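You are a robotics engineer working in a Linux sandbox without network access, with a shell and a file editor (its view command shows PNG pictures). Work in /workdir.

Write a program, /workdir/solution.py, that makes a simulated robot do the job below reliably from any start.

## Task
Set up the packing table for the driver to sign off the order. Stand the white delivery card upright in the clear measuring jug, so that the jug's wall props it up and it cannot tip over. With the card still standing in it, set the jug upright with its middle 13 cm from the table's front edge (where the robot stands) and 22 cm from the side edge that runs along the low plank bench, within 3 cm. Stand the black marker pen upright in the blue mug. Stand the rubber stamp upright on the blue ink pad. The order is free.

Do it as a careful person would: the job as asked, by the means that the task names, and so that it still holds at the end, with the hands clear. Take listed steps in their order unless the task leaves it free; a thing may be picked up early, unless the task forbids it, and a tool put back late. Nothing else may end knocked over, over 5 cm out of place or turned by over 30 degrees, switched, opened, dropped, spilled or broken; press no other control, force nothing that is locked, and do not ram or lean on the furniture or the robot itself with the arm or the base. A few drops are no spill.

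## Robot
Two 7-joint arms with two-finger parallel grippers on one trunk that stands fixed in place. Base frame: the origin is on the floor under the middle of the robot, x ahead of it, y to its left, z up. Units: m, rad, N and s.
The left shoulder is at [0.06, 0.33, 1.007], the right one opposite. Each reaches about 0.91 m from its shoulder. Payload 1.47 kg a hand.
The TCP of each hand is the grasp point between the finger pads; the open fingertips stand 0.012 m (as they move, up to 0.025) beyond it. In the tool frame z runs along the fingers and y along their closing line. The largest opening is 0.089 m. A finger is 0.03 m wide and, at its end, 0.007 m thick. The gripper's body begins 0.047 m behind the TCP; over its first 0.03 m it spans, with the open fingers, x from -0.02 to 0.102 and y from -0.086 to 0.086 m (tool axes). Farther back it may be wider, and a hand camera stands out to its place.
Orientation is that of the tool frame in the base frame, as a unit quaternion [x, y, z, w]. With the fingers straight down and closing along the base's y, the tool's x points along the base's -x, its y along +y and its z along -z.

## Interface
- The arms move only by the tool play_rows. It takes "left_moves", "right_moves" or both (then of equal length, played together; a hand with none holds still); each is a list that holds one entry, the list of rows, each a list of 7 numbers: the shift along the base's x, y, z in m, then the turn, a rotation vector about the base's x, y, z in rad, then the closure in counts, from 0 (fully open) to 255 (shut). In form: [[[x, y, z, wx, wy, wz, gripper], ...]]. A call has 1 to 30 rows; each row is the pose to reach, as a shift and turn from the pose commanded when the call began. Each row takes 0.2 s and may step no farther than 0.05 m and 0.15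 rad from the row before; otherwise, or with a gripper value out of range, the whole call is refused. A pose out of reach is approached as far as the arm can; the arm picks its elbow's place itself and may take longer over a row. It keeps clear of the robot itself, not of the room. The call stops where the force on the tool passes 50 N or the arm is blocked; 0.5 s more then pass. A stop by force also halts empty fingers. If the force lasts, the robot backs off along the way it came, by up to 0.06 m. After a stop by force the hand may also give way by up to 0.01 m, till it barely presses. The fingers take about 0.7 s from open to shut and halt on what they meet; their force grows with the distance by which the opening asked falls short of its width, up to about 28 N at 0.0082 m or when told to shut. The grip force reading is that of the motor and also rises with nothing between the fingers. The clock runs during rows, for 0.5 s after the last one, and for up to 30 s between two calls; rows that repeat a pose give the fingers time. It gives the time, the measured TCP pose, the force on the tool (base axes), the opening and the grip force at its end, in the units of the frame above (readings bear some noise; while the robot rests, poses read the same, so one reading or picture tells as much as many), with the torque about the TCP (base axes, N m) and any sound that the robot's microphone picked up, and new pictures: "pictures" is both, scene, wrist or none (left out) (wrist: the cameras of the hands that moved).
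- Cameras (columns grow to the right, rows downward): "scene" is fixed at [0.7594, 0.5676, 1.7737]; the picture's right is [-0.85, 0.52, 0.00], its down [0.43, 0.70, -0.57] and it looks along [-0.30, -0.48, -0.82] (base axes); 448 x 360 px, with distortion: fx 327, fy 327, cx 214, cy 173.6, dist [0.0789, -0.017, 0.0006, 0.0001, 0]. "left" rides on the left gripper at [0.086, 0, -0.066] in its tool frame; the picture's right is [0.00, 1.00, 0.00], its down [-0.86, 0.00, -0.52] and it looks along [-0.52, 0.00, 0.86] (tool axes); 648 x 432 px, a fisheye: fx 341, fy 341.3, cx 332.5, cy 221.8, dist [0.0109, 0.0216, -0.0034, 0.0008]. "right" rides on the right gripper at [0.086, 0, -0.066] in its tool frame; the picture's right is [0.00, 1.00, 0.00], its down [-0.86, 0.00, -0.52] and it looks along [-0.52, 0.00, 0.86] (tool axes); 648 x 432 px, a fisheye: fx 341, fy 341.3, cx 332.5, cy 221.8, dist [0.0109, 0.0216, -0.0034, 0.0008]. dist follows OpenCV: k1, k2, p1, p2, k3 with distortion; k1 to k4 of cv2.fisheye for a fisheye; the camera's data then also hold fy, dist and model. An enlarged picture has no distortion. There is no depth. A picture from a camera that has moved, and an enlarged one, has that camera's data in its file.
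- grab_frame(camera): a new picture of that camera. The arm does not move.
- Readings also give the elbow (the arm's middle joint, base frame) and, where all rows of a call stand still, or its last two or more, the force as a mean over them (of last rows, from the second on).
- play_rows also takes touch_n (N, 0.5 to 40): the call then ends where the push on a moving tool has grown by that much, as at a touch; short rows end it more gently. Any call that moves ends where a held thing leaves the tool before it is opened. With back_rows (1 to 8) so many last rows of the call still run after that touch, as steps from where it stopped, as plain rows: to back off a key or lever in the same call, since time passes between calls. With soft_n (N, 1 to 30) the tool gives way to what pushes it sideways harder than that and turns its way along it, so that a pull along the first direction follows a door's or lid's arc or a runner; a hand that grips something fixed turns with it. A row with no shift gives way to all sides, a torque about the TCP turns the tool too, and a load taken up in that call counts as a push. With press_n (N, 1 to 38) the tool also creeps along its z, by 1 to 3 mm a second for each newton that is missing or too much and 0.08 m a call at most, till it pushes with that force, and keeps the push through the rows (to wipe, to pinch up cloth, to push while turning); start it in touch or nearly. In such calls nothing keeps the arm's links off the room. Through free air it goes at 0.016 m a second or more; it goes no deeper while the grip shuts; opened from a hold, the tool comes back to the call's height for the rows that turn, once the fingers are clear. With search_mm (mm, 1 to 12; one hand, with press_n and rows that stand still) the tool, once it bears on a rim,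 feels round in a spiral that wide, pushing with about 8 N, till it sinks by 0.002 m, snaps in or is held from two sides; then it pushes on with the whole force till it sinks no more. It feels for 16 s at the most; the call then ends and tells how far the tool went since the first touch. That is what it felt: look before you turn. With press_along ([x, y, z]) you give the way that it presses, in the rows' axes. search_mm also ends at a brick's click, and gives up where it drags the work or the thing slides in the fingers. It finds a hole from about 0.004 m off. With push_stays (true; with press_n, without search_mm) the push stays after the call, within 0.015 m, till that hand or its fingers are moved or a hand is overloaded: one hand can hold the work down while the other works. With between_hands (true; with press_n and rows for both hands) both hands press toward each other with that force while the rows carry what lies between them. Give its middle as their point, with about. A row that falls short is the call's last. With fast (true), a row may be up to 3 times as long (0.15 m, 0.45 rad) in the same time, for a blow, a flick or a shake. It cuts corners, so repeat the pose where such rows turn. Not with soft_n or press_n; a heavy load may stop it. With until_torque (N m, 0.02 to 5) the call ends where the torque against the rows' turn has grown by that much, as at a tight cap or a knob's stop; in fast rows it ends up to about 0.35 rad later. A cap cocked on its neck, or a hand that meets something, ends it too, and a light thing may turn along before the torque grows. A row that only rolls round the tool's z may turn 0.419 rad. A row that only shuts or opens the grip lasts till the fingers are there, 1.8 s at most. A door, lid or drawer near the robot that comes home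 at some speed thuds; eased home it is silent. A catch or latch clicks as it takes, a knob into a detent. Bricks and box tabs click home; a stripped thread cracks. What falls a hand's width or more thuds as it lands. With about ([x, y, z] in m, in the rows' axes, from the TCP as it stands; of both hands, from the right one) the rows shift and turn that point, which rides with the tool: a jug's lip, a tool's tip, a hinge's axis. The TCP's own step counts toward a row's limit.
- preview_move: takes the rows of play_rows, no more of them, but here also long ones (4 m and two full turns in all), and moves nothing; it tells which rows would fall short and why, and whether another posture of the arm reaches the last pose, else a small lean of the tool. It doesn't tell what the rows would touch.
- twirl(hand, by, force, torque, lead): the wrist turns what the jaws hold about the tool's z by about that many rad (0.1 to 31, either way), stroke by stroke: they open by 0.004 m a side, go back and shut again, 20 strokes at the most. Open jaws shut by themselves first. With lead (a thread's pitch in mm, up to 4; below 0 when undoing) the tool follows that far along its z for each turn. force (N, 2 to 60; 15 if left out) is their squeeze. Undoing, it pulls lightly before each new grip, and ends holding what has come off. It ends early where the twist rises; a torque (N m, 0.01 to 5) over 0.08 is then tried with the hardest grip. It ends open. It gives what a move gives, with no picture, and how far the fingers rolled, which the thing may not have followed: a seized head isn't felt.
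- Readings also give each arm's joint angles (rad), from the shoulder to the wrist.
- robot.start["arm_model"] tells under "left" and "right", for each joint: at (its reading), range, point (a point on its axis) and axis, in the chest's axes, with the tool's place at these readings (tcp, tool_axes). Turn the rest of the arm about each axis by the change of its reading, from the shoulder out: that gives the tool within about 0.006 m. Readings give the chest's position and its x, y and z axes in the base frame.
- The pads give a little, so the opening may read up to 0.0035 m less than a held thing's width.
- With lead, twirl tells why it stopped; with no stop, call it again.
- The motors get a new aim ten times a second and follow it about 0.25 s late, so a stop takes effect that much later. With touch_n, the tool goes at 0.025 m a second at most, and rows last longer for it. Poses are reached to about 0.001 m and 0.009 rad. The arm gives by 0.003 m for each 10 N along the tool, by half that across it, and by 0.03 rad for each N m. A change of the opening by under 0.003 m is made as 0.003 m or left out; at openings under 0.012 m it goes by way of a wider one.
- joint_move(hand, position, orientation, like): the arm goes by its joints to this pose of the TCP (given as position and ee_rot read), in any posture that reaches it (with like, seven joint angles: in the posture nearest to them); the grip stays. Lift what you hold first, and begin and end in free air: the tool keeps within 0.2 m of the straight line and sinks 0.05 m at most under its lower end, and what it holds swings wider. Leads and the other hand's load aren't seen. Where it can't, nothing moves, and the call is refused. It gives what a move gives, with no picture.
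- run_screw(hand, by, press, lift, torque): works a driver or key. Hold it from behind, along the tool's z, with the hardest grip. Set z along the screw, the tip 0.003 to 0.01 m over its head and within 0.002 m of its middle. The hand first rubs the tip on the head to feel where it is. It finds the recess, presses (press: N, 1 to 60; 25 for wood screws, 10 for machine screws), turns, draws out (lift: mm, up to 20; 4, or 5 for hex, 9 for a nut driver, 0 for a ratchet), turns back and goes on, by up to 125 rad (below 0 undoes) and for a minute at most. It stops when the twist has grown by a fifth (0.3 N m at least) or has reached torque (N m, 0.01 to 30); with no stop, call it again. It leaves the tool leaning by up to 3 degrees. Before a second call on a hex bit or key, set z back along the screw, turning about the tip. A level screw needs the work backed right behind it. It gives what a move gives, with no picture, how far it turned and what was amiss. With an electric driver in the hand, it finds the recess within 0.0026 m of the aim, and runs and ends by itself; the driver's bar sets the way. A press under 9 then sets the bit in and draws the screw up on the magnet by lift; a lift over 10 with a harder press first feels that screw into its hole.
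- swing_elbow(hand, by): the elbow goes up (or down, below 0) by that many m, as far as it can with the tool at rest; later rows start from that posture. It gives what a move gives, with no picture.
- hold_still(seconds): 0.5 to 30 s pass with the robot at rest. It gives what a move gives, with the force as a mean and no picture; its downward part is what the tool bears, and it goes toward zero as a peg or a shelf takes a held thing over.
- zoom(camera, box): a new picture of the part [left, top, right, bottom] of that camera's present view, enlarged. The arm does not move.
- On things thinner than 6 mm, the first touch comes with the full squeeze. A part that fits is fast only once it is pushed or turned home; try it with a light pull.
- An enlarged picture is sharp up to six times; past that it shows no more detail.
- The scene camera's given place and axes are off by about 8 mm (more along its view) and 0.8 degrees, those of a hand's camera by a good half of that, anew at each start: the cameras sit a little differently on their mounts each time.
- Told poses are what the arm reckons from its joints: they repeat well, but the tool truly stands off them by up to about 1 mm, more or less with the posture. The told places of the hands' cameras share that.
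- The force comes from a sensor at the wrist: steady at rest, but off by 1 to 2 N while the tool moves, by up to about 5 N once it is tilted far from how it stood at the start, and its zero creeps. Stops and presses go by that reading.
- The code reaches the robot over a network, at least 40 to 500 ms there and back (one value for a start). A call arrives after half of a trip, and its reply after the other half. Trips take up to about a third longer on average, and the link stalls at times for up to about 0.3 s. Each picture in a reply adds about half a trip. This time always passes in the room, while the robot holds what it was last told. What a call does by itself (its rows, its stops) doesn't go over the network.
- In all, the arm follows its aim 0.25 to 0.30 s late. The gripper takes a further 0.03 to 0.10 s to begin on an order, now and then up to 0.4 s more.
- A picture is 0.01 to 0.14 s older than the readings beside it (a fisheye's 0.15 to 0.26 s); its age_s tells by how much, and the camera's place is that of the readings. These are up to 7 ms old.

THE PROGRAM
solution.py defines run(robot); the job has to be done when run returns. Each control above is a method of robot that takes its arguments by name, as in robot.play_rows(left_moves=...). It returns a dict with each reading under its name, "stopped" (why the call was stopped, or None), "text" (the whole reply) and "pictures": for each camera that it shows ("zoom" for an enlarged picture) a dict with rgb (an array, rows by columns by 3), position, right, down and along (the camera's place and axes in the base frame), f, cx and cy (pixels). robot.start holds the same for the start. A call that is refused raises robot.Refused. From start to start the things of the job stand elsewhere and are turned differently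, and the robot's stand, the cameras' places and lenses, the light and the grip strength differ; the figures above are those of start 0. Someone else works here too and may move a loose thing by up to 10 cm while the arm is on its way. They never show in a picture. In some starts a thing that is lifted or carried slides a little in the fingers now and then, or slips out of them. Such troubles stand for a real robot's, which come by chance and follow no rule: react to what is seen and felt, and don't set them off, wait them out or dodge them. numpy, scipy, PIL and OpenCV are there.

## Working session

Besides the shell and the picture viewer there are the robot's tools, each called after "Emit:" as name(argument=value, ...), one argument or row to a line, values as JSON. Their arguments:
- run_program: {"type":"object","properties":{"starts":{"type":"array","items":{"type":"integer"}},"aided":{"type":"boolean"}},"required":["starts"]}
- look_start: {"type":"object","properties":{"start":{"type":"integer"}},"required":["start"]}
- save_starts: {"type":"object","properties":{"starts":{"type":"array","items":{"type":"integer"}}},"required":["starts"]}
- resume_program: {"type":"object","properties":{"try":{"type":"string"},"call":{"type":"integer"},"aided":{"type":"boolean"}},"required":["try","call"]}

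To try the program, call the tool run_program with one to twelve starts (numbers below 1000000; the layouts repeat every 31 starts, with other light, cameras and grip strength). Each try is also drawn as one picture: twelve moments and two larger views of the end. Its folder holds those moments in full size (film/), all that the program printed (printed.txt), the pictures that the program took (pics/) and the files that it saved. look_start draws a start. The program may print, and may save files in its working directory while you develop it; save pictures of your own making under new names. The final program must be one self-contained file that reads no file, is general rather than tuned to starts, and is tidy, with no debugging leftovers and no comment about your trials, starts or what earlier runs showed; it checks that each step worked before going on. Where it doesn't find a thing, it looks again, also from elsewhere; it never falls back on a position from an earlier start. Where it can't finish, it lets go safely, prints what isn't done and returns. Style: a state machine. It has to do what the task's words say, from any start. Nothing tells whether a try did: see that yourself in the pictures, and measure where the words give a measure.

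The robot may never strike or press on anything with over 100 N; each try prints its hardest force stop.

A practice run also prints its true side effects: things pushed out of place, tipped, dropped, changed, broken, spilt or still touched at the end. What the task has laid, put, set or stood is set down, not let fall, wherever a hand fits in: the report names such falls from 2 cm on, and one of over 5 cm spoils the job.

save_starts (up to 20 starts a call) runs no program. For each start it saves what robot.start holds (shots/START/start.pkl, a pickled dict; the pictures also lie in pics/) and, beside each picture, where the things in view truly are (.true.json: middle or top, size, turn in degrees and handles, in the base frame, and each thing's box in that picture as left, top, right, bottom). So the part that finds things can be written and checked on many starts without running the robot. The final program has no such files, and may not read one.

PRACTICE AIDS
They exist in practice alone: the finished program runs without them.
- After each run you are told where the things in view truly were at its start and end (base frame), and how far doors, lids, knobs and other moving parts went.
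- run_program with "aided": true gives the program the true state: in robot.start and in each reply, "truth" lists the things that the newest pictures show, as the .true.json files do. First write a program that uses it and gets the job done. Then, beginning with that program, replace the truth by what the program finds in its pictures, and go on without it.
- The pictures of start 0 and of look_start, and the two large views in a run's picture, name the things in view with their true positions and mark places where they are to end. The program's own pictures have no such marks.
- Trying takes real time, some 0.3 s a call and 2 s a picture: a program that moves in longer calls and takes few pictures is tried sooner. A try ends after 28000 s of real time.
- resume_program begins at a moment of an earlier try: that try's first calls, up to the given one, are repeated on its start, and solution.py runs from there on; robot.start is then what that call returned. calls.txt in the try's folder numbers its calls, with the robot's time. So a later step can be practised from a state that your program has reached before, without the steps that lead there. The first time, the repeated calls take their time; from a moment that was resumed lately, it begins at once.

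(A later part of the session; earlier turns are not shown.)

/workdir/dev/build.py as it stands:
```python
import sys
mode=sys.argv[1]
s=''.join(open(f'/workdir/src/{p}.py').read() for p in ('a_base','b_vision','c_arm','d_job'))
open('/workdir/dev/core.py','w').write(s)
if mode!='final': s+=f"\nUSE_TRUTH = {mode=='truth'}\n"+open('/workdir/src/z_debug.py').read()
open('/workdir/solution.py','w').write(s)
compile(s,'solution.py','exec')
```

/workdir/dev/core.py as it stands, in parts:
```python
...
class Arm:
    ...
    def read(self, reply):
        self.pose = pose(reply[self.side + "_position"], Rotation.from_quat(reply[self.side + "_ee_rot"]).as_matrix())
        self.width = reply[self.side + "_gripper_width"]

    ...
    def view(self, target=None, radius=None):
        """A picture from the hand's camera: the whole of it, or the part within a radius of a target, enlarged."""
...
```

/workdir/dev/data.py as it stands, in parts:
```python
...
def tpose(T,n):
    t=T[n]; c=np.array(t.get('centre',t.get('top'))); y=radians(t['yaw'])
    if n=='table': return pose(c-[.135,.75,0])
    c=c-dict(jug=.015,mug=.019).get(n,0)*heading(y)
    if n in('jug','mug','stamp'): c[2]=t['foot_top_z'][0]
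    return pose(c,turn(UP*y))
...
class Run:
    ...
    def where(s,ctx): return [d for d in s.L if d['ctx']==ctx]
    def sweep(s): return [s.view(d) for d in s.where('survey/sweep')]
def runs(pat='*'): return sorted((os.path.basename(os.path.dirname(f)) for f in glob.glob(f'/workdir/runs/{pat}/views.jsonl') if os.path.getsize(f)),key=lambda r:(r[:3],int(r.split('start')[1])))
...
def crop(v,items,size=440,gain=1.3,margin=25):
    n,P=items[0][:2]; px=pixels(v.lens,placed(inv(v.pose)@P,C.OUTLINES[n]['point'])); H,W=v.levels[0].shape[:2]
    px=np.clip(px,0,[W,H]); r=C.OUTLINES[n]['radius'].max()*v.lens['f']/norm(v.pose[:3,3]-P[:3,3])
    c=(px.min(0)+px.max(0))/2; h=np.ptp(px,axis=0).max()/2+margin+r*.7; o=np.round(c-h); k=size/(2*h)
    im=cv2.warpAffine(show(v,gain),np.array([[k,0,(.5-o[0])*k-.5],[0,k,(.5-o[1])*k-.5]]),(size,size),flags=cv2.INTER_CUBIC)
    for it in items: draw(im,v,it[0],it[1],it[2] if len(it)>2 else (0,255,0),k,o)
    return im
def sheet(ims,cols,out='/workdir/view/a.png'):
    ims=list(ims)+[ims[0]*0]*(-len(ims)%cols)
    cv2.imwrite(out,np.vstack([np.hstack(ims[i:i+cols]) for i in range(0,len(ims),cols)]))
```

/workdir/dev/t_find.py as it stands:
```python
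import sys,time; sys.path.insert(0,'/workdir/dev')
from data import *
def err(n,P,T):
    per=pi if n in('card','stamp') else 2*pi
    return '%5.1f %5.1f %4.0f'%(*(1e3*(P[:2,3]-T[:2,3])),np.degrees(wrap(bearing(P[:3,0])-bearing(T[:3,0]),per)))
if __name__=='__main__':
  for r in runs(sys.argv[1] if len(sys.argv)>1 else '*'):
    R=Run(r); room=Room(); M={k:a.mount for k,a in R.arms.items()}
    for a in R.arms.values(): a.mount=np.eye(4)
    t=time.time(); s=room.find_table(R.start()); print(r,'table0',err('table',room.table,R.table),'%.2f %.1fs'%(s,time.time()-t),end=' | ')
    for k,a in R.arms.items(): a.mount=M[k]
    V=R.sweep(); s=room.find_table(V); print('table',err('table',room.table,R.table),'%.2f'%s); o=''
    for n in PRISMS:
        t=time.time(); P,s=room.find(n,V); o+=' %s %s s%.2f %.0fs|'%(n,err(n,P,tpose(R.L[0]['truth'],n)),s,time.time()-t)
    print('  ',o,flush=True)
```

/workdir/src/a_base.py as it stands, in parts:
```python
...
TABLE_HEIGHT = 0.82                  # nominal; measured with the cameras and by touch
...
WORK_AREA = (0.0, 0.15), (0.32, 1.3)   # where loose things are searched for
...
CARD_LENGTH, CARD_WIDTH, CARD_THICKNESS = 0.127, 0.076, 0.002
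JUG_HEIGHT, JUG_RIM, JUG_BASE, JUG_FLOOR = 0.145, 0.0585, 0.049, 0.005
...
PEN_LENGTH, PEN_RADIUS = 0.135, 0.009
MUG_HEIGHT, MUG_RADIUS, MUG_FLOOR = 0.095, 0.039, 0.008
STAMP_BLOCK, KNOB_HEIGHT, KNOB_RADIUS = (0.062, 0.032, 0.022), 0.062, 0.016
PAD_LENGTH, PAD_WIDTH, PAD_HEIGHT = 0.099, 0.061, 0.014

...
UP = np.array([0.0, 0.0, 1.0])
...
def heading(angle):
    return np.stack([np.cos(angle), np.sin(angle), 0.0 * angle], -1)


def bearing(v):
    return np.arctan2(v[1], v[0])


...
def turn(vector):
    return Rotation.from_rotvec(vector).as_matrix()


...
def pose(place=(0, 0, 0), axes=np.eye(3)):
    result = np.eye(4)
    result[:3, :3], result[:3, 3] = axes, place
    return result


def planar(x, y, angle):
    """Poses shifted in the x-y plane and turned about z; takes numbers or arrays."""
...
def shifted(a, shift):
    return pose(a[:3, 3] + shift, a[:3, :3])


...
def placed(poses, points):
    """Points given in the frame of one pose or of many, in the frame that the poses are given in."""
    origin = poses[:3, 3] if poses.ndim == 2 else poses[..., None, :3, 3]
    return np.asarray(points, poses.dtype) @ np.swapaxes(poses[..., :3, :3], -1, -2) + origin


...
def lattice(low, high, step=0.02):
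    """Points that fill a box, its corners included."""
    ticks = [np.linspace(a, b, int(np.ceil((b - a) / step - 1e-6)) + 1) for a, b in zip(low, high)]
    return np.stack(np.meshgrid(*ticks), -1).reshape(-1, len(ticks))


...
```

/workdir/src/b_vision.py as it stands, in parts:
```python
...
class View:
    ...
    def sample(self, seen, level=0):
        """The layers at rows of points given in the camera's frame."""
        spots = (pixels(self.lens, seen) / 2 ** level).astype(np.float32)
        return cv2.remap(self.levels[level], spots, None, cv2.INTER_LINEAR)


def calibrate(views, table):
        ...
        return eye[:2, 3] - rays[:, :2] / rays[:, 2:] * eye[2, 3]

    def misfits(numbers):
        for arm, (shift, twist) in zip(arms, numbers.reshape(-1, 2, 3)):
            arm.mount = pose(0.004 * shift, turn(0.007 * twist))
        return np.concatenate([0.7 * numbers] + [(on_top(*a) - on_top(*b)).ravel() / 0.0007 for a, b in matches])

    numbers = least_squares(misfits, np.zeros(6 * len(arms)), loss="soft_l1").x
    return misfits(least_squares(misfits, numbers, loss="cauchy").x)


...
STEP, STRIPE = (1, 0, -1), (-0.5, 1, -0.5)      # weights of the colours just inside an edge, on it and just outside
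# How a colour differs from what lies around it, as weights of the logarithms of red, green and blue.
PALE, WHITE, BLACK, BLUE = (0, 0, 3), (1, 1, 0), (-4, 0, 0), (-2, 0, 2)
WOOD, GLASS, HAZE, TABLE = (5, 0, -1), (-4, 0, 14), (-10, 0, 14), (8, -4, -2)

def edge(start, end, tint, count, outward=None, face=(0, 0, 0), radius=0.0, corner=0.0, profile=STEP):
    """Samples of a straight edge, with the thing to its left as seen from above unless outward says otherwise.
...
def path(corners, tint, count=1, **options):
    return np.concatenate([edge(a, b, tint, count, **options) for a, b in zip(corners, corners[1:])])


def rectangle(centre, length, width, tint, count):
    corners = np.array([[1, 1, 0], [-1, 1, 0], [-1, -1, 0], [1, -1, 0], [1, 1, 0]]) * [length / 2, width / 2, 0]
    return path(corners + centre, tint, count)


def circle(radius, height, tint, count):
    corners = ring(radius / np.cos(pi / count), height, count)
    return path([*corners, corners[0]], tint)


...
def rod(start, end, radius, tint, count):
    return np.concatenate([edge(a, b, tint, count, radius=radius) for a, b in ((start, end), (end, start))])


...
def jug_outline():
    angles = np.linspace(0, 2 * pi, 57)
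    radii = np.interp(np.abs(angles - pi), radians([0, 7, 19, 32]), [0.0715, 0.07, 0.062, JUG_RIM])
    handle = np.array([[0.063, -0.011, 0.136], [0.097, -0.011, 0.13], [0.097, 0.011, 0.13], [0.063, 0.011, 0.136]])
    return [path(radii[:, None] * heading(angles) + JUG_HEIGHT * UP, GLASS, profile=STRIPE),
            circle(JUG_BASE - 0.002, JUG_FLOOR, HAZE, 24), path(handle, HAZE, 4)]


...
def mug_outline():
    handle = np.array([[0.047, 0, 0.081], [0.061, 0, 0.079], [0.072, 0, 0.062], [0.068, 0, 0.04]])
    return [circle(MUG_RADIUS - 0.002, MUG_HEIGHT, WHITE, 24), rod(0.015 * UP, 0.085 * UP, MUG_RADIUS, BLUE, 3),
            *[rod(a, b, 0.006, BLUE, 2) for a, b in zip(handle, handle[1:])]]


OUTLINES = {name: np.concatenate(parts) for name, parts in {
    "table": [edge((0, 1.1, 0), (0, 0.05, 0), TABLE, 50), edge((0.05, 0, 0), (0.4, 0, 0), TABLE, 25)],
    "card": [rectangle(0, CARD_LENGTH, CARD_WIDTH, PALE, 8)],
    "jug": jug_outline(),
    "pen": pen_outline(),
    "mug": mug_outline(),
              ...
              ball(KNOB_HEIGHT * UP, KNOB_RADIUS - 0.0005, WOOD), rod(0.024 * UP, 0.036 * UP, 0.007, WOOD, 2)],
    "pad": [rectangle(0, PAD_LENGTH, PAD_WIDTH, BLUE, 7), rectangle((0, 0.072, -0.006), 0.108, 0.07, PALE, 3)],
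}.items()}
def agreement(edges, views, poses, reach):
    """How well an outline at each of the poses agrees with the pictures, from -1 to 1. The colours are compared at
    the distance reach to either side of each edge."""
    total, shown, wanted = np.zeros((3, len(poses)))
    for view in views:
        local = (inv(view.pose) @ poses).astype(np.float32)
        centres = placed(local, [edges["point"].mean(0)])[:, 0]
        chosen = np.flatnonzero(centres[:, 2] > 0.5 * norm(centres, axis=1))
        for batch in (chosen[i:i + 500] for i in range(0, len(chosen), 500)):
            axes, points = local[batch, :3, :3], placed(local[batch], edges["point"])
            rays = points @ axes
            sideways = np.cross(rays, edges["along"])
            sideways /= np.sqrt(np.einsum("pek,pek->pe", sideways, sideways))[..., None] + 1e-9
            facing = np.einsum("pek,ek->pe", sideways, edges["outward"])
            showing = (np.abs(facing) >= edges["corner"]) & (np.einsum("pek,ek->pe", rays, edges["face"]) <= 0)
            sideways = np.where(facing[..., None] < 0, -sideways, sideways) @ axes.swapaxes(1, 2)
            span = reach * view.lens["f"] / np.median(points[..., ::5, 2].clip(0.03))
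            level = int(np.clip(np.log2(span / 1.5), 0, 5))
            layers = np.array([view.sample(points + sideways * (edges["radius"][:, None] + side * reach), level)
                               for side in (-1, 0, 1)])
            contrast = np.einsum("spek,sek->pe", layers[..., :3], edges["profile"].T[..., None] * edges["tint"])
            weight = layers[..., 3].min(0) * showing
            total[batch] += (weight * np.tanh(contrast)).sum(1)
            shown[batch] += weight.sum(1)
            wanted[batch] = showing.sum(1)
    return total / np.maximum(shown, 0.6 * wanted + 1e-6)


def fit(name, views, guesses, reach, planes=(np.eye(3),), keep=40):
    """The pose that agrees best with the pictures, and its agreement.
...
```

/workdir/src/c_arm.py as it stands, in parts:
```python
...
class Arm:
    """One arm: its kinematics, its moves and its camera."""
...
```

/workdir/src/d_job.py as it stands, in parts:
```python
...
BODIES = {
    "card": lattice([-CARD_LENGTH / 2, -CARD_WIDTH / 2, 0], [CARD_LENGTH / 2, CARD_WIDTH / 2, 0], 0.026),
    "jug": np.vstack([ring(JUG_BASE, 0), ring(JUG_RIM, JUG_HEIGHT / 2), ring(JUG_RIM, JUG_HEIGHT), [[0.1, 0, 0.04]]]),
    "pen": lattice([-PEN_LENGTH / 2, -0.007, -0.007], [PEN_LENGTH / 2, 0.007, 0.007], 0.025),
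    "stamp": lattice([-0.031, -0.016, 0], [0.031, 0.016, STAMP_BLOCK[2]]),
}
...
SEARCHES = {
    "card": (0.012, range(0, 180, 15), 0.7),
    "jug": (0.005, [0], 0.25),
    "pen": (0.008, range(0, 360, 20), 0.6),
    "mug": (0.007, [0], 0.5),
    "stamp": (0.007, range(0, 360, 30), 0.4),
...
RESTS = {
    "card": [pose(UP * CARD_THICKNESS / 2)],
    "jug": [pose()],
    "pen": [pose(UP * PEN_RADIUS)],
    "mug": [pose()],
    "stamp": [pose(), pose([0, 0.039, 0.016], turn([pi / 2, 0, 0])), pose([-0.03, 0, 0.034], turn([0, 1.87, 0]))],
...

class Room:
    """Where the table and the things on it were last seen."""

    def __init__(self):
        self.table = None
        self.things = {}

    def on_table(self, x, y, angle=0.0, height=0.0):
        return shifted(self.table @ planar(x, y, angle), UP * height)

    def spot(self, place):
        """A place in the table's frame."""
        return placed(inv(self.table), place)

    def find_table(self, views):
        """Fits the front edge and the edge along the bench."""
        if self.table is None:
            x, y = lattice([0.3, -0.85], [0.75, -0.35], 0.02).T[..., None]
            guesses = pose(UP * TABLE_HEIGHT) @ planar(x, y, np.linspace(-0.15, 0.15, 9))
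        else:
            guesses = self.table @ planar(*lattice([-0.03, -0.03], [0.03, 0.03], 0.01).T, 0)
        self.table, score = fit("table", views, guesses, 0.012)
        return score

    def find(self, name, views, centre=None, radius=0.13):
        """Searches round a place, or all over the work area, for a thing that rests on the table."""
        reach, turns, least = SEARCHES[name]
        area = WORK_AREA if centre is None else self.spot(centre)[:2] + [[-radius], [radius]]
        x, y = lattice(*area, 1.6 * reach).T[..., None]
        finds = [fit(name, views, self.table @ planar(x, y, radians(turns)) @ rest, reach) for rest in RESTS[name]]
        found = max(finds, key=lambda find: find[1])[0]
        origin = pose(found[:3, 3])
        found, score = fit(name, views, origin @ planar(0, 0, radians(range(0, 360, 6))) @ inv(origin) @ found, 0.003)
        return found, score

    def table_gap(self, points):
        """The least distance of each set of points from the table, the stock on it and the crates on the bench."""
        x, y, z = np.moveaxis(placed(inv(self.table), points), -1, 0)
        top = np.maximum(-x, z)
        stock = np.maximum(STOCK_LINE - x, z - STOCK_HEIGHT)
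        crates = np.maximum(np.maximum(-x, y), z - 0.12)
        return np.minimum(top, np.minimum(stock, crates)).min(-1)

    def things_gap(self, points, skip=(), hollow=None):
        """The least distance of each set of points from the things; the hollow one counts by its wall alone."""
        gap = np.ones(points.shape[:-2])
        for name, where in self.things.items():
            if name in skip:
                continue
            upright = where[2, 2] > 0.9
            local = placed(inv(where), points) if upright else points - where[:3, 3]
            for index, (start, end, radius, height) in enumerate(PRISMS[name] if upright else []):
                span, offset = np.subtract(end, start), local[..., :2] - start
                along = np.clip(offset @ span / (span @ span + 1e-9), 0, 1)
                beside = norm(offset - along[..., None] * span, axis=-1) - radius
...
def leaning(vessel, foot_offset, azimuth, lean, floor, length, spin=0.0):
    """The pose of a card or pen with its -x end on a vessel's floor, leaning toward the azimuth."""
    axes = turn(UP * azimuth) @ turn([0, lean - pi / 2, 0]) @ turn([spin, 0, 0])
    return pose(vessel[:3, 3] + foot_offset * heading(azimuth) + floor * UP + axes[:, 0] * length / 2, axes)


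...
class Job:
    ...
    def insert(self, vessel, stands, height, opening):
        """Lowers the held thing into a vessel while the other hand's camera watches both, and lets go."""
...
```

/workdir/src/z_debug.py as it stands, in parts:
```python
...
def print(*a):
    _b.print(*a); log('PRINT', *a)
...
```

```bash
cd /workdir && python3 - <<'E'
p='/workdir/src/b_vision.py'; s=open(p).read()
s=s.replace('''    "table": [edge((0, 1.1, 0), (0, 0.05, 0), TABLE, 50), edge((0.05, 0, 0), (0.4, 0, 0), TABLE, 25)],''','''    "table": [edge((0, 1.2, 0), (0.003, 0.07, 0), TABLE, 50), edge((0.006, 0.06, 0), (0.03, 0.04, 0), TABLE, 5),
              edge((0.04, 0.037, 0), (0.25, 0.002, 0), TABLE, 30)],''')
s=s.replace("PALE, WHITE, BLACK, BLUE = (0, 0, 3), (1, 1, 0), (-4, 0, 0), (-2, 0, 2)","PALE, WHITE, BLACK, BLUE = (0, 0, 3), (1, 1, 1), (-4, 0, 0), (-2, 0, 3)")
s=s.replace("circle(MUG_RADIUS - 0.002, MUG_HEIGHT, WHITE, 24)","circle(MUG_RADIUS - 0.0003, MUG_HEIGHT, WHITE, 24)")
s=s.replace('''            span = reach * view.lens["f"] / np.median(points[..., ::5, 2].clip(0.03))
            level = int(np.clip(np.log2(span / 1.5), 0, 5))
            layers = np.array([view.sample(points + sideways * (edges["radius"][:, None] + side * reach), level)
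''','''            pixel = float(np.median(points[..., ::5, 2].clip(0.03))) / view.lens["f"]
            level, span = int(np.clip(np.log2(reach / pixel / 1.5), 0, 5)), max(float(reach), 2.2 * pixel)
            layers = np.array([view.sample(points + sideways * (edges["radius"][:, None] + side * span), level)
''')
open(p,'w').write(s)
p='/workdir/src/a_base.py'; s=open(p).read()
s=s.replace("0.099, 0.061, 0.014","0.1, 0.062, 0.014")
open(p,'w').write(s)
E
python3 dev/build.py truth
cat > dev/t_close.py <<'E'
import sys,time; sys.path.insert(0,'/workdir/dev')
from t_find import *
CT={'slide_card/locate':['card'],'pick_jug/locate':['jug'],'stand_card/insert/watch':['jug'],'set_jug/verify':['jug'],'stand_pen/insert/watch':['mug'],'pick_stamp/locate':['pad','stamp'],'pick_pen/locate':['mug','pen']}
only=sys.argv[2].split(',') if len(sys.argv)>2 else None
for r in runs(sys.argv[1]):
    R=Run(r); room=Room(); room.table=R.table; o=r
    for c,ns in CT.items():
        for i,d in enumerate(R.where(c)[:2]):
            n=ns[i%len(ns)]
            if only and n not in only: continue
            T=tpose(d['truth'],n); t=time.time(); P,s=room.find(n,[R.view(d)],T[:3,3]+[.03,-.02,0]); o+=' %s %s s%.2f|'%(n,' '.join(err(n,P,T).split()),s)
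    print(o,flush=True)
E
export OMP_NUM_THREADS=1; (python3 dev/t_find.py > view/f0.txt 2>&1 & python3 dev/t_close.py '*' > view/f1.txt 2>&1; wait); cat view/f0.txt view/f1.txt
```

```text
008_start2 table0 -12.4  -6.7   -0 0.79 0.5s | table  -1.5  -0.9   -0 0.93
    card  -0.4  -1.9   -0 s0.99 1s| jug   0.3  -1.0    2 s0.67 1s| pen   1.6  -0.8    0 s0.83 2s| mug  -0.4  -2.1  172 s0.66 0s| stamp  -2.6  -0.3   -2 s0.75 7s| pad   1.4   0.7   -1 s0.78 1s|
009_start7 table0  -5.5   9.2   -0 0.85 0.4s | table  -1.8   0.4   -0 0.93
    card  -0.5  -1.2    0 s1.00 1s| jug  -0.8  -0.7    0 s0.75 1s| pen  -0.3  -2.1   -0 s0.83 2s| mug  -0.5  -1.3    0 s0.70 0s| stamp  -1.0  -1.9    3 s0.71 7s| pad  -0.3  -0.5   -1 s0.81 1s|
009_start8 table0   3.6  -6.4    0 0.80 0.4s | table   0.6   0.6    0 0.88
    card  -0.4   1.0    0 s1.00 1s| jug  -0.6  -0.4    0 s0.80 1s| pen   1.8  -0.3    1 s0.81 2s| mug  -0.5  -0.5    0 s0.77 0s| stamp   1.0  -2.5   -2 s0.71 7s| pad  -0.0  -1.5    1 s0.89 1s|
009_start9 table0   1.4  -4.7   -0 0.72 0.4s | table  -0.2  -0.5   -0 0.90
    card  -0.6  -0.6   -1 s0.99 1s| jug   0.3  -1.0    1 s0.72 1s| pen   1.2  -0.1    0 s0.84 2s| mug   0.5  -1.0    0 s0.73 1s| stamp  -1.0   1.6    0 s0.78 6s| pad   2.2   1.9   -1 s0.80 1s|
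009_start10 table0  -0.2   7.8   -0 0.80 0.5s | table  -0.3  -0.2    0 0.91
    card  -0.5   0.2    0 s1.00 1s| jug  -0.5  -0.5   -0 s0.76 1s| pen  -2.0  -0.1   -0 s0.86 2s| mug  -0.4   0.0   -0 s0.70 0s| stamp  -0.8  -1.0    2 s0.76 7s| pad  -1.4   1.4   -0 s0.85 1s|
009_start11 table0  -3.2  -8.0   -0 0.72 0.4s | table  -1.6   2.9   -0 0.94
    card  -0.4   0.1   -0 s1.00 1s| jug  -0.9  -0.8   -1 s0.81 1s| pen  -1.4   0.0   -0 s0.93 2s| mug  -2.2  -2.0 -162 s0.73 0s| stamp  -0.3  -3.7   -1 s0.56 7s| pad   1.1  -2.6   -1 s0.86 1s|
009_start12 table0  -1.2   6.7   -0 0.77 0.4s | table   0.1   0.3   -0 0.84
    card  -0.6  -0.5    0 s1.00 1s| jug  -0.1  -1.4   -0 s0.80 1s| pen   2.3  -0.7   -0 s0.82 2s| mug   1.1  -1.0   -0 s0.75 0s| stamp  -1.2  -2.0    1 s0.68 7s| pad   2.0  -1.8   -1 s0.84 1s|
008_start2 card -0.4 -1.0 -0 s1.00| card -0.7 -0.8 0 s1.00| jug 0.2 -1.1 -0 s0.76| jug -1.4 -0.9 -1 s0.68| jug -1.2 -1.0 1 s0.66| jug 0.7 -1.1 -1 s0.68| mug -0.6 -3.2 2 s0.86| mug -0.2 -3.2 1 s0.86| pad 0.5 -2.8 -0 s0.79| stamp 0.1 -2.4 -1 s0.64| mug 0.3 -2.4 0 s0.77| pen 1.2 -0.6 0 s0.97|
009_start7 card -0.7 -0.8 0 s1.00| card -0.9 -0.6 1 s1.00| jug -0.7 -1.0 0 s0.84| jug -0.8 -2.7 -0 s0.47| jug -1.2 -1.8 -0 s0.54| jug -1.0 -0.5 0 s0.67| mug 1.0 -2.0 -22 s0.76| mug 1.7 -1.6 -23 s0.74| pad -2.6 -0.8 0 s0.77| stamp -1.1 -2.2 0 s0.68| mug 0.2 -0.5 -0 s0.79| pen -0.5 -1.4 0 s0.98|
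009_start8 card -1.5 -0.1 0 s1.00| card -1.7 -0.6 0 s1.00| jug -1.5 -1.0 -0 s0.76| jug -1.6 0.3 1 s0.65| jug -1.7 0.1 0 s0.65| jug -8.4 -59.5 -177 s0.24| mug -0.2 -0.8 2 s0.78| mug -0.6 -0.2 1 s0.83| pad -1.4 -2.3 -0 s0.80| stamp -2.1 -2.1 -0 s0.66| mug -0.2 -1.5 0 s0.78| pen 0.4 -0.2 0 s0.97|
009_start9 card -0.2 -1.6 -0 s1.00| card -0.1 -1.0 -0 s1.00| jug 0.3 -1.1 0 s0.82| jug -0.6 -1.6 0 s0.63| jug -0.7 -1.7 -2 s0.60| jug -0.3 -1.8 -0 s0.81| mug -0.1 -1.4 -24 s0.73| mug 0.2 -1.4 -24 s0.75| pad 1.2 -0.9 1 s0.82| stamp -0.6 -0.8 -1 s0.65| mug 1.3 -1.1 0 s0.77| pen 1.2 1.0 0 s0.95|
009_start10 card -1.1 -0.2 0 s1.00| card -1.2 -0.1 0 s1.00| jug -0.6 -0.8 -1 s0.77| jug -1.1 -1.1 -0 s0.66| jug -1.0 -1.3 1 s0.63| jug 36.4 -75.5 -133 s0.24| mug -1.0 -0.7 0 s0.86| mug -0.9 -1.0 0 s0.83| pad -1.7 0.3 180 s0.74| stamp 0.4 -1.4 -0 s0.64| mug -1.9 0.1 -0 s0.76| pen -3.1 -0.8 -1 s0.97|
009_start11 card -1.8 -0.3 -0 s1.00| card -1.7 -0.1 -0 s1.00| jug -0.8 -0.7 -0 s0.80| jug -0.7 -0.9 0 s0.67| jug -0.6 -1.3 2 s0.68| jug -1.1 -0.4 1 s0.75| mug -1.8 -1.4 2 s0.89| mug -1.7 -1.7 1 s0.88| pad 0.1 -2.5 -0 s0.86| stamp -1.0 -0.7 0 s0.75| mug -2.4 -1.8 0 s0.79| pen -3.1 -1.3 -0 s0.97|
009_start12 card -1.1 -1.2 0 s1.00| card -1.5 -1.3 -1 s1.00| jug -0.6 -1.8 0 s0.79| jug -0.4 -1.3 -0 s0.66| jug -0.3 -1.2 0 s0.64| jug 22.3 -72.9 11 s0.25| mug -0.6 -1.3 19 s0.65| mug 0.1 -0.7 -34 s0.69| pad 0.4 -0.3 180 s0.75| stamp -0.6 -2.6 1 s0.69| mug 1.4 -0.6 -0 s0.78| pen 1.7 -1.4 -0 s0.96|
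```

```bash
cd /workdir && cat > dev/t_jug.py <<'E'
import sys,time; sys.path.insert(0,'/workdir/dev')
from t_find import *
D=[]
for r in runs():
    R=Run(r)
    for c in ('set_jug/verify','stand_card/insert/watch','pick_jug/locate'):
        d=R.where(c)[-1]; D.append((R,R.view(d),tpose(d['truth'],'jug')))
E0=C.OUTLINES['jug']
def trial(label,E,reach,step):
    o=[]
    for R,v,T in D:
        g=lattice([-.1,-.1],[.1,.1],step); g=g+step*.45; P=pose(T[:3,3])@planar(*g.T,0); s=agreement(E,[v],P,reach); near=norm(g,axis=1)<step
        o.append(int((s[~near]>s[near].max()).sum()))
    print(label,reach,step,o,flush=True)
for reach,step in((.005,.008),(.003,.005),(.004,.006)): trial('base',E0,reach,step)
for nm,t in (('glass-8,0,12',(-8,0,12)),('glass-14,0,20',(-14,0,20)),('0,0,12',(0,0,12))):
    E=E0.copy(); E['tint'][:56]=t; trial(nm,E,.004,.006)
E=np.concatenate([E0,circle(JUG_RIM+.001,JUG_HEIGHT,HAZE,24)])
for reach,step in((.005,.008),(.004,.006)): trial('+step',E,reach,step)
for lab,sl in (('rim',slice(0,56)),('base',slice(56,80)),('handle',slice(80,92)),('step',slice(92,None))):
    print(lab,np.array([agreement(E[sl],[v],T[None],.0012)[0] for R,v,T in D]).round(2))
sheet([crop(v,[('jug',T)],gain=1) for R,v,T in D[::3]]+[crop(D[4][1],[('jug',D[4][2])],gain=1)],4)
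E
export OMP_NUM_THREADS=1; python3 dev/t_jug.py
```

```text
base 0.005 0.008 [0, 0, 0, 0, 0, 0, 3, 0, 0, 0, 0, 0, 3, 0, 0, 0, 0, 0, 34, 0, 0]
base 0.003 0.005 [24, 0, 0, 259, 0, 0, 30, 0, 1, 0, 0, 6, 259, 0, 0, 2, 0, 0, 530, 0, 1]
base 0.004 0.006 [12, 0, 0, 41, 0, 0, 17, 0, 1, 0, 0, 5, 180, 0, 0, 1, 0, 1, 526, 0, 3]
glass-8,0,12 0.004 0.006 [13, 0, 0, 18, 0, 0, 17, 0, 1, 0, 0, 4, 138, 0, 0, 0, 0, 1, 414, 0, 3]
glass-14,0,20 0.004 0.006 [8, 0, 0, 6, 0, 0, 1, 0, 1, 0, 0, 8, 43, 0, 0, 0, 0, 1, 285, 0, 2]
0,0,12 0.004 0.006 [12, 0, 0, 88, 0, 0, 57, 0, 0, 0, 0, 4, 294, 1, 0, 3, 0, 0, 594, 0, 5]
+step 0.005 0.008 [0, 0, 0, 0, 0, 0, 0, 0, 0, 0, 0, 0, 0, 0, 0, 0, 0, 0, 0, 0, 0]
+step 0.004 0.006 [0, 0, 0, 0, 0, 0, 0, 0, 0, 0, 1, 0, 0, 1, 0, 0, 0, 0, 6, 0, 0]
rim [ 0.25 -0.19  0.34  0.27 -0.03  0.29 -0.24 -0.32 -0.08 -0.11 -0.02  0.27 -0.19 -0.03  0.65  0.    0.02  0.34 -0.24  0.34 -0.18]
base [ 0.08  0.6   0.41  0.2   0.6   0.37  0.1   0.71  0.29  0.6   0.6   0.59 -0.08  0.65  0.31  0.52  0.66  0.46 -0.01  0.7   0.44]
handle [0.98 0.43 0.69 0.94 0.07 0.82 0.6  0.11 0.81 0.93 0.34 0.92 0.71 0.   0.84 0.8  0.11 0.98 0.97 0.07 0.86]
step [ 0.58 -0.13  0.67  0.79 -0.13  0.61  0.64  0.02  0.49  0.61 -0.    0.62  0.65  0.12  0.8   0.77  0.26  0.72  0.53  0.41  0.39]
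```

View /workdir/view/a.png

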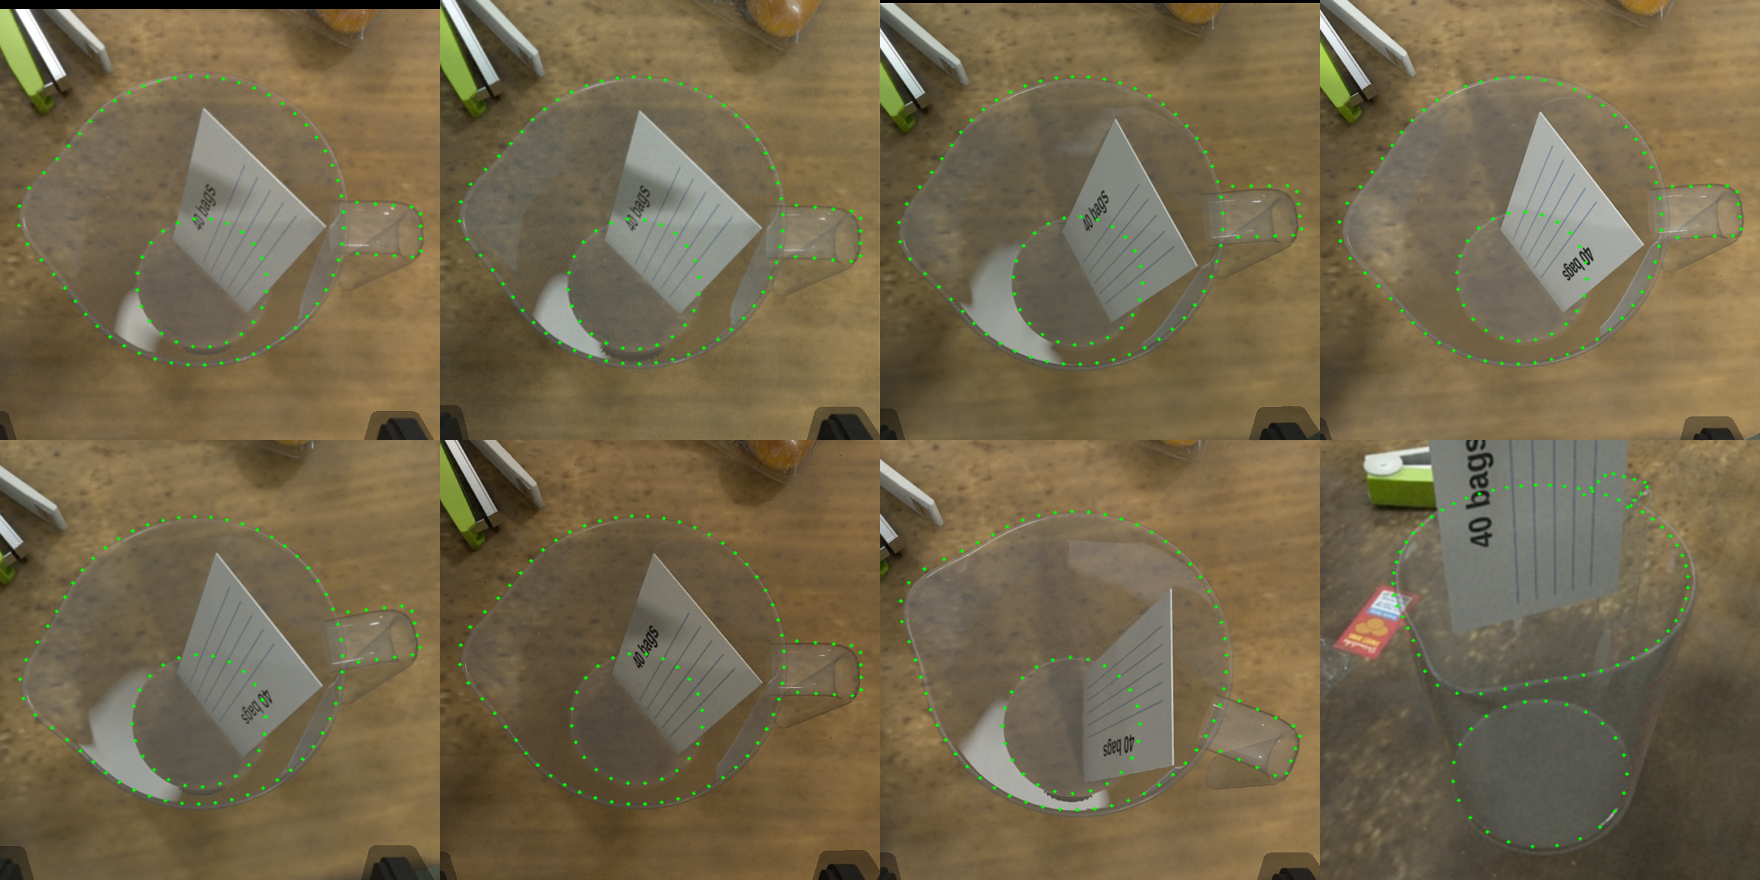

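```bash
cd /workdir && python3 - <<'E'
p='/workdir/src/b_vision.py'; s=open(p).read()
s=s.replace('''    return [path(radii[:, None] * heading(angles) + JUG_HEIGHT * UP, GLASS, profile=STRIPE),
            circle(''','''    rim = radii[:, None] * heading(angles) + JUG_HEIGHT * UP
    return [path(rim, GLASS, profile=STRIPE), path(rim[::2] * [1.02, 1.02, 1], HAZE),
            circle(''')
s=s.replace("(-4, 0, 14), (-10, 0, 14)","(-9, 0, 17), (-10, 0, 14)")
s=s.replace('''    handle = np.array([[0.047, 0, 0.081], [0.061, 0, 0.079], [0.072, 0, 0.062], [0.068, 0, 0.04]])
''','''    handle = np.array([[0.05, 0, 0.078], [0.07, 0, 0.066], [0.07, 0, 0.045]])
''').replace("*[rod(a, b, 0.006, BLUE, 2) for a, b in zip(handle, handle[1:])]]","rod(*handle[:2], 0.0065, BLUE, 4), rod(*handle[1:], 0.0065, BLUE, 2)]")
s=s.replace("rectangle((0, 0.072, -0.006), 0.108, 0.07, PALE, 3)","rectangle((0, 0.072, -0.007), 0.11, 0.072, HAZE, 3)")
s=s.replace("    return misfits(least_squares(misfits, numbers, loss=\"cauchy\").x)","    return misfits(least_squares(misfits, numbers, loss=\"cauchy\").x)")
open(p,'w').write(s)

p='/workdir/src/d_job.py'; s=open(p).read()
a=s.index("    def find_table(self, views):"); b=s.index("    def table_gap(self, points):")
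s=s[:a]+'''    def find_table(self, views):
        """Fits the front edge and the edge along the bench. Returns whether they were seen."""
        if self.table is None:
            x, y = lattice([0.3, -0.85], [0.75, -0.35], 0.02).T[..., None]
            guesses = pose(UP * TABLE_HEIGHT) @ planar(x, y, np.linspace(-0.15, 0.15, 9))
        else:
            guesses = self.table @ planar(*lattice([-0.04, -0.04], [0.04, 0.04], 0.01).T, 0)
        table, score = fit("table", views, guesses, 0.012)
        if score > 0.5:
            self.table = table
        return score > 0.5

    def note(self, name, found, score, least):
        if score > least:
            self.things[name] = found
        return score > least

    def find(self, name, views, centre=None, radius=0.13):
        """Searches round a place, or all over the work area, for a thing at rest. Returns whether it was seen."""
        reach, turns, least = SEARCHES[name]
        grounds = [(self.table, WORK_AREA if centre is None else self.spot(centre)[:2] + [[-radius], [radius]])]
        if name == "stamp" and "pad" in self.things:
            grounds.append((self.things["pad"], np.outer([-0.5, 0.5], [PAD_LENGTH, PAD_WIDTH])))
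        finds = []
        for (ground, area), rest in product(grounds, RESTS[name]):
            x, y = lattice(*area, 1.6 * reach).T[..., None]
            finds.append(fit(name, views, ground @ planar(x, y, radians(turns)) @ rest, reach))
        found = max(finds, key=lambda find: find[1])[0]
        spun = planar(*found[:2, 3], radians(range(0, 360, 6))) @ planar(*-found[:2, 3], 0) @ found
        return self.note(name, *fit(name, views, spun, 0.003), least)

    def find_near(self, name, views):
        """Refines the pose of a thing that should be where it was. Returns whether it was seen there."""
        before = self.things[name]
        guesses = [shifted(before, shift) for shift in lattice([-0.01, -0.01, 0], [0.01, 0.01, 0], 0.004)]
        return self.note(name, *fit(name, views, guesses, 0.003), SEARCHES[name][2])

    def find_inside(self, name, views):
        """Searches for the card leaning in the jug or the pen in the mug. Returns whether it was seen there."""
        vessel, floor, length, ends, least = STANDS[name]
        guesses = [[leaning(self.things[vessel], offset, azimuth, lean, floor, length) @ planar(0, 0, end)
                    for offset in np.linspace(-0.024, 0.024, 7)]
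                   for azimuth, lean, end in product(radians(range(0, 360, 12)), radians(range(2, 33, 5)), ends)]
        found, score = fit(name, views, guesses, 0.005)
        within = norm(found[:2, 3] - self.things[vessel][:2, 3]) < 0.04
        return self.note(name, found, score * within, least)

'''+s[b:]
s=s.replace('''

class Room:''','''# What stands in a vessel: the vessel, the height of its floor, the thing's length, the turns that put either of its
# ends down and the least agreement of a find.
STANDS = {
    "card": ("jug", JUG_FLOOR, CARD_LENGTH, [0], 0.55),
    "pen": ("mug", MUG_FLOOR, PEN_LENGTH, [0, pi], 0.5),
}


class Room:''',1).replace("}\n\n# What stands","}\n# What stands").replace("}# What stands","}\n# What stands")
open(p,'w').write(s)

p='/workdir/src/c_arm.py'; s=open(p).read()
s=s.rstrip()+'''

    def find_load(self, views):
        """Measures how the load has slid and turned between the pads. Returns by how much, or None if unseen."""
        pads = self.pose @ pose(axes=turn([pi / 2, 0, 0]))
        x, y = lattice([-0.024, -0.024], [0.024, 0.024], 0.006).T[..., None]
        guesses = pads @ planar(x, y, radians(range(-32, 33, 4))) @ inv(pads) @ self.pose @ self.hold
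        found, score = fit(self.load, views, guesses, 0.004, [pads[:3, :3]])
        if score < 0.8 * SEARCHES[self.load][2]:
            return None
        before, self.hold = self.hold, inv(self.pose) @ found
        return norm(placed(self.hold, BODIES[self.load]) - placed(before, BODIES[self.load]), axis=1).max()
'''
open(p,'w').write(s)
E
python3 dev/build.py truth
cat > dev/t_more.py <<'E'
import sys,time; sys.path.insert(0,'/workdir/dev')
from t_find import *
last=[]
_fit=C.fit
def spy(*a,**k):
    r=_fit(*a,**k); last[:]=r; return r
C.fit=spy
def E(n,T): return '%s s%.2f'%(' '.join(err(n,last[0],T).split()),last[1])
def cen(n,P): return placed(P,dict(stamp=[0,0,.039],jug=[.015,0,.0725]).get(n,[0,0,0]))
def E3(n,d): return '%s s%.2f'%(' '.join('%.0f'%x for x in 1e3*(cen(n,last[0])-d['truth'][n]['centre'])),last[1])
for r in runs(sys.argv[1]):
    R=Run(r); room=Room(); room.table=R.table; o=r+'\n  near'
    for c,n in (('slide_card/confirm','card'),('pick_jug/take/confirm','jug'),('pick_stamp/take/confirm','stamp'),('pick_pen/take/confirm','pen'),('set_stamp/put','pad')):
        for d in R.where(c)[:1]:
            T=tpose(d['truth'],n); v=[R.view(d)]; room.things[n]=shifted(T,[.003,-.002,0]); room.find_near(n,v); o+=' %s %s'%(n,E(n,T)); neg=[]
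            for a in range(6): room.things[n]=shifted(T,.035*heading(a*pi/3+bearing(T[:3,0]))); room.find_near(n,v); neg.append(last[1])
            o+=' neg %.2f|'%max(neg)
    o+='\n  held'
    for c,n in (('stand_card/insert/watch','card'),('set_jug/put','jug'),('set_stamp/put','stamp'),('stand_pen/insert/watch','pen')):
        for d in R.where(c)[:2]:
            v=R.view(d); a=[a for a in R.arms.values() if a.load][0]; a.hold=pose([.004,0,-.005],turn([0,.1,0]))@a.hold; Arm.find_load(a,[v]); o+=' %s %s|'%(n,E3(n,d))
    o+='\n  inside'
    for c,n in (('stand_card/verify','card'),('pick_jug/locate','card'),('set_jug/verify','card'),('stand_pen/verify','pen'),('pick_pen/locate','pen')):
        for d in R.where(c)[:1]:
            ve=STANDS[n][0]; room.things[ve]=tpose(d['truth'],ve); t=time.time(); room.find_inside(n,[R.view(d)]); o+=' %s %s|'%(n,E3(n,d))
    d=R.where('survey/sweep')[2]; room.things['jug']=tpose(d['truth'],'jug'); room.find_inside('card',[R.view(d)]); o+=' nocard %.2f'%last[1]
    d=R.where('set_stamp/verify')
    if d: d=d[0]; room.things['pad']=tpose(d['truth'],'pad'); v=[R.view(d)]; room.find('pad',v,room.things['pad'][:3,3]); o+=' pad '+E('pad',tpose(d['truth'],'pad')); room.find('stamp',v,room.things['pad'][:3,3]); o+=' stamp '+E3('stamp',d)
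    for c,n in (('set_jug/verify','jug'),('stand_pen/verify','mug')):
        d=R.where(c)[0]; T=tpose(d['truth'],n); room.find(n,[R.view(d)],T[:3,3]+.02); o+=' %s %s'%(n,E(n,T))
    print(o,flush=True)
E
export OMP_NUM_THREADS=1; (python3 dev/t_more.py '009_start1*' > view/f0.txt 2>&1 & python3 dev/t_more.py '00[89]_start?' > view/f1.txt 2>&1; wait); cat view/f1.txt view/f0.txt
```

```text
008_start2
  near card -0.4 -0.4 -0 s0.88 neg 0.55| jug -0.2 -0.5 0 s0.69 neg 0.28| stamp 1.4 -0.2 -1 s0.63 neg 0.46| pen 2.4 1.2 0 s0.92 neg 0.50| pad 0.9 -0.7 0 s0.86 neg 0.46|
  held card -1 -2 -2 s0.68| card -1 -2 -3 s0.67| jug 0 -0 2 s0.85| stamp 4 -2 10 s0.61| pen 1 1 0 s0.97| pen 1 0 -2 s0.86|
  inside card -2 -1 1 s0.66| card -1 -0 1 s0.69| card -0 -0 1 s0.83| pen -1 1 -1 s0.86| pen 105 44 66 s0.48| nocard 0.43 pad -0.0 -1.0 0 s0.99 stamp 1 -3 0 s0.65 jug 0.7 -1.1 -1 s0.76 mug 0.3 -2.8 1 s0.67
009_start7
  near card -0.6 -0.3 0 s0.99 neg 0.58| jug -0.8 0.5 -1 s0.80 neg 0.26| stamp 3.1 -1.9 2 s0.45 neg 0.40| pen 4.7 0.0 -0 s0.82 neg 0.55| pad 0.9 1.2 -1 s0.85 neg 0.46|
  held card -1 -3 1 s0.71| card -2 -2 -0 s0.63| jug -1 -3 1 s0.81| stamp 3 -5 -6 s0.51| pen 1 -1 1 s0.97| pen 1 -1 -1 s0.89|
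  inside card 1 -1 2 s0.68| card -3 1 1 s0.65| card -2 0 1 s0.73| pen -2 2 0 s0.49| pen 110 72 59 s0.48| nocard 0.43 pad -1.2 -0.3 -0 s0.94 stamp 32 -10 -16 s0.58 jug -1.0 -0.6 0 s0.77 mug -0.1 -0.3 -0 s0.77
009_start8
  near card -0.9 -1.7 1 s1.00 neg 0.68| jug 0.7 -0.7 0 s0.85 neg 0.30| stamp 0.2 -3.1 -2 s0.53 neg 0.46| pen 4.7 9.4 -0 s0.79 neg 0.66| pad 0.2 -2.2 0 s0.87 neg 0.44|
  held card -2 -0 -2 s0.65| card -1 -1 -4 s0.55| jug 0 -2 -0 s0.76| stamp -1 -7 -1 s0.61| pen 0 -0 -1 s0.94| pen 1 -0 -2 s0.90|
  inside card 0 -1 2 s0.62| card -1 -1 2 s0.67| card -2 2 1 s0.70| pen 2 -1 -1 s0.72| pen 165 52 62 s0.38| nocard 0.40 pad 0.1 -2.1 -0 s0.87 stamp 2 -2 -14 s0.59 jug -1.8 -0.2 -0 s0.71 mug 0.7 -0.9 0 s0.60
009_start9
  near card 0.0 0.4 -0 s1.00 neg 0.62| jug -0.2 -0.7 -0 s0.79 neg 0.30| stamp -1.0 -2.3 0 s0.51 neg 0.41| pen 0.1 7.6 -1 s0.76 neg 0.52|
  held card -1 -2 1 s0.75| card -1 -2 -0 s0.72| jug 0 -1 0 s0.92| pen 1 -2 1 s0.96| pen 1 -1 -0 s0.90|
  inside card 1 -2 2 s0.64| card -1 0 1 s0.64| card 1 -2 2 s0.73| pen 1 0 -1 s0.69| pen 180 72 59 s0.49| nocard 0.41 jug -0.2 -1.9 0 s0.86 mug 0.0 -1.3 0 s0.76
009_start10
  near card -1.6 0.7 0 s0.99 neg 0.53| jug 0.4 -0.3 0 s0.83 neg 0.22| stamp -2.1 -2.4 0 s0.57 neg 0.44| pen -1.1 -1.5 -2 s0.54 neg 0.45| pad -1.1 -0.3 0 s0.84 neg 0.42|
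  held card -0 -1 -1 s0.65| card -1 -1 -2 s0.56| jug -0 -3 0 s0.78| stamp 6 3 13 s0.43| pen -0 -1 -1 s0.99| pen -1 -1 -0 s0.84|
  inside card 2 -2 2 s0.67| card 0 -1 2 s0.67| card -1 1 2 s0.73| pen -2 -0 -1 s0.65| pen 113 122 65 s0.38| nocard 0.41 pad -1.4 -0.9 -0 s0.97 stamp -3 -1 0 s0.71 jug -1.6 -0.3 -1 s0.69 mug -1.2 0.4 -1 s0.67
009_start11
  near card -0.3 -1.3 -1 s1.00 neg 0.63| jug 0.1 -0.5 -0 s0.80 neg 0.27| stamp -0.1 -3.9 2 s0.71 neg 0.41| pen -0.8 -3.3 -1 s0.75 neg 0.52| pad 1.9 -1.7 -1 s0.66 neg 0.37|
  held card -1 -2 -3 s0.69| card 0 -1 -2 s0.60| jug -0 -1 -1 s0.88| stamp 2 -6 -4 s0.57| pen 0 1 -2 s0.95| pen 1 -0 1 s0.89|
  inside card 2 -2 2 s0.61| card 0 -1 2 s0.67| card -1 0 2 s0.72| pen 0 -0 -1 s0.83| pen 190 153 62 s0.46| nocard 0.43 pad -0.4 -1.7 0 s0.99 stamp 5 0 -14 s0.61 jug -0.9 -0.5 1 s0.83 mug -1.4 -2.4 1 s0.66
009_start12
  near card 2.3 -1.6 -0 s0.99 neg 0.63| jug 1.0 -1.1 0 s0.77 neg 0.25| stamp -0.2 -0.7 1 s0.70 neg 0.34| pen 0.1 -4.0 -1 s0.80 neg 0.63| pad 0.1 -1.2 -0 s0.84 neg 0.40|
  held card -0 -1 -1 s0.77| card -0 -1 -1 s0.69| jug -1 -1 -0 s0.68| stamp 0 -1 -7 s0.65| pen 2 -2 -1 s0.94| pen 1 -1 -3 s0.90|
  inside card 0 -3 2 s0.65| card -1 -3 2 s0.66| card -2 0 1 s0.61| pen 1 -1 0 s0.86| pen 177 178 64 s0.43| nocard 0.41 pad 0.3 -1.6 -0 s0.99 stamp 3 -3 -14 s0.64 jug -2.0 -1.3 -0 s0.71 mug 1.1 -0.5 -1 s0.73
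```

```bash
cd /workdir && cat > dev/t_ov.py <<'E'
import sys; sys.path.insert(0,'/workdir/dev')
from data import *
ims=[]
for r in ('009_start7','009_start8','009_start10','009_start11'):
    R=Run(r)
    for c in ('pick_stamp/take/confirm','set_stamp/put','set_stamp/verify','pick_pen/take/confirm'):
        d=R.where(c)[0]; n='pen' if 'pen' in c else 'stamp'; ims.append(crop(R.view(d),[(n,tpose(d['truth'],n))],size=400,gain=1,margin=40))
sheet(ims,4)
E
python3 dev/t_ov.py
```

```text
(no output)
```

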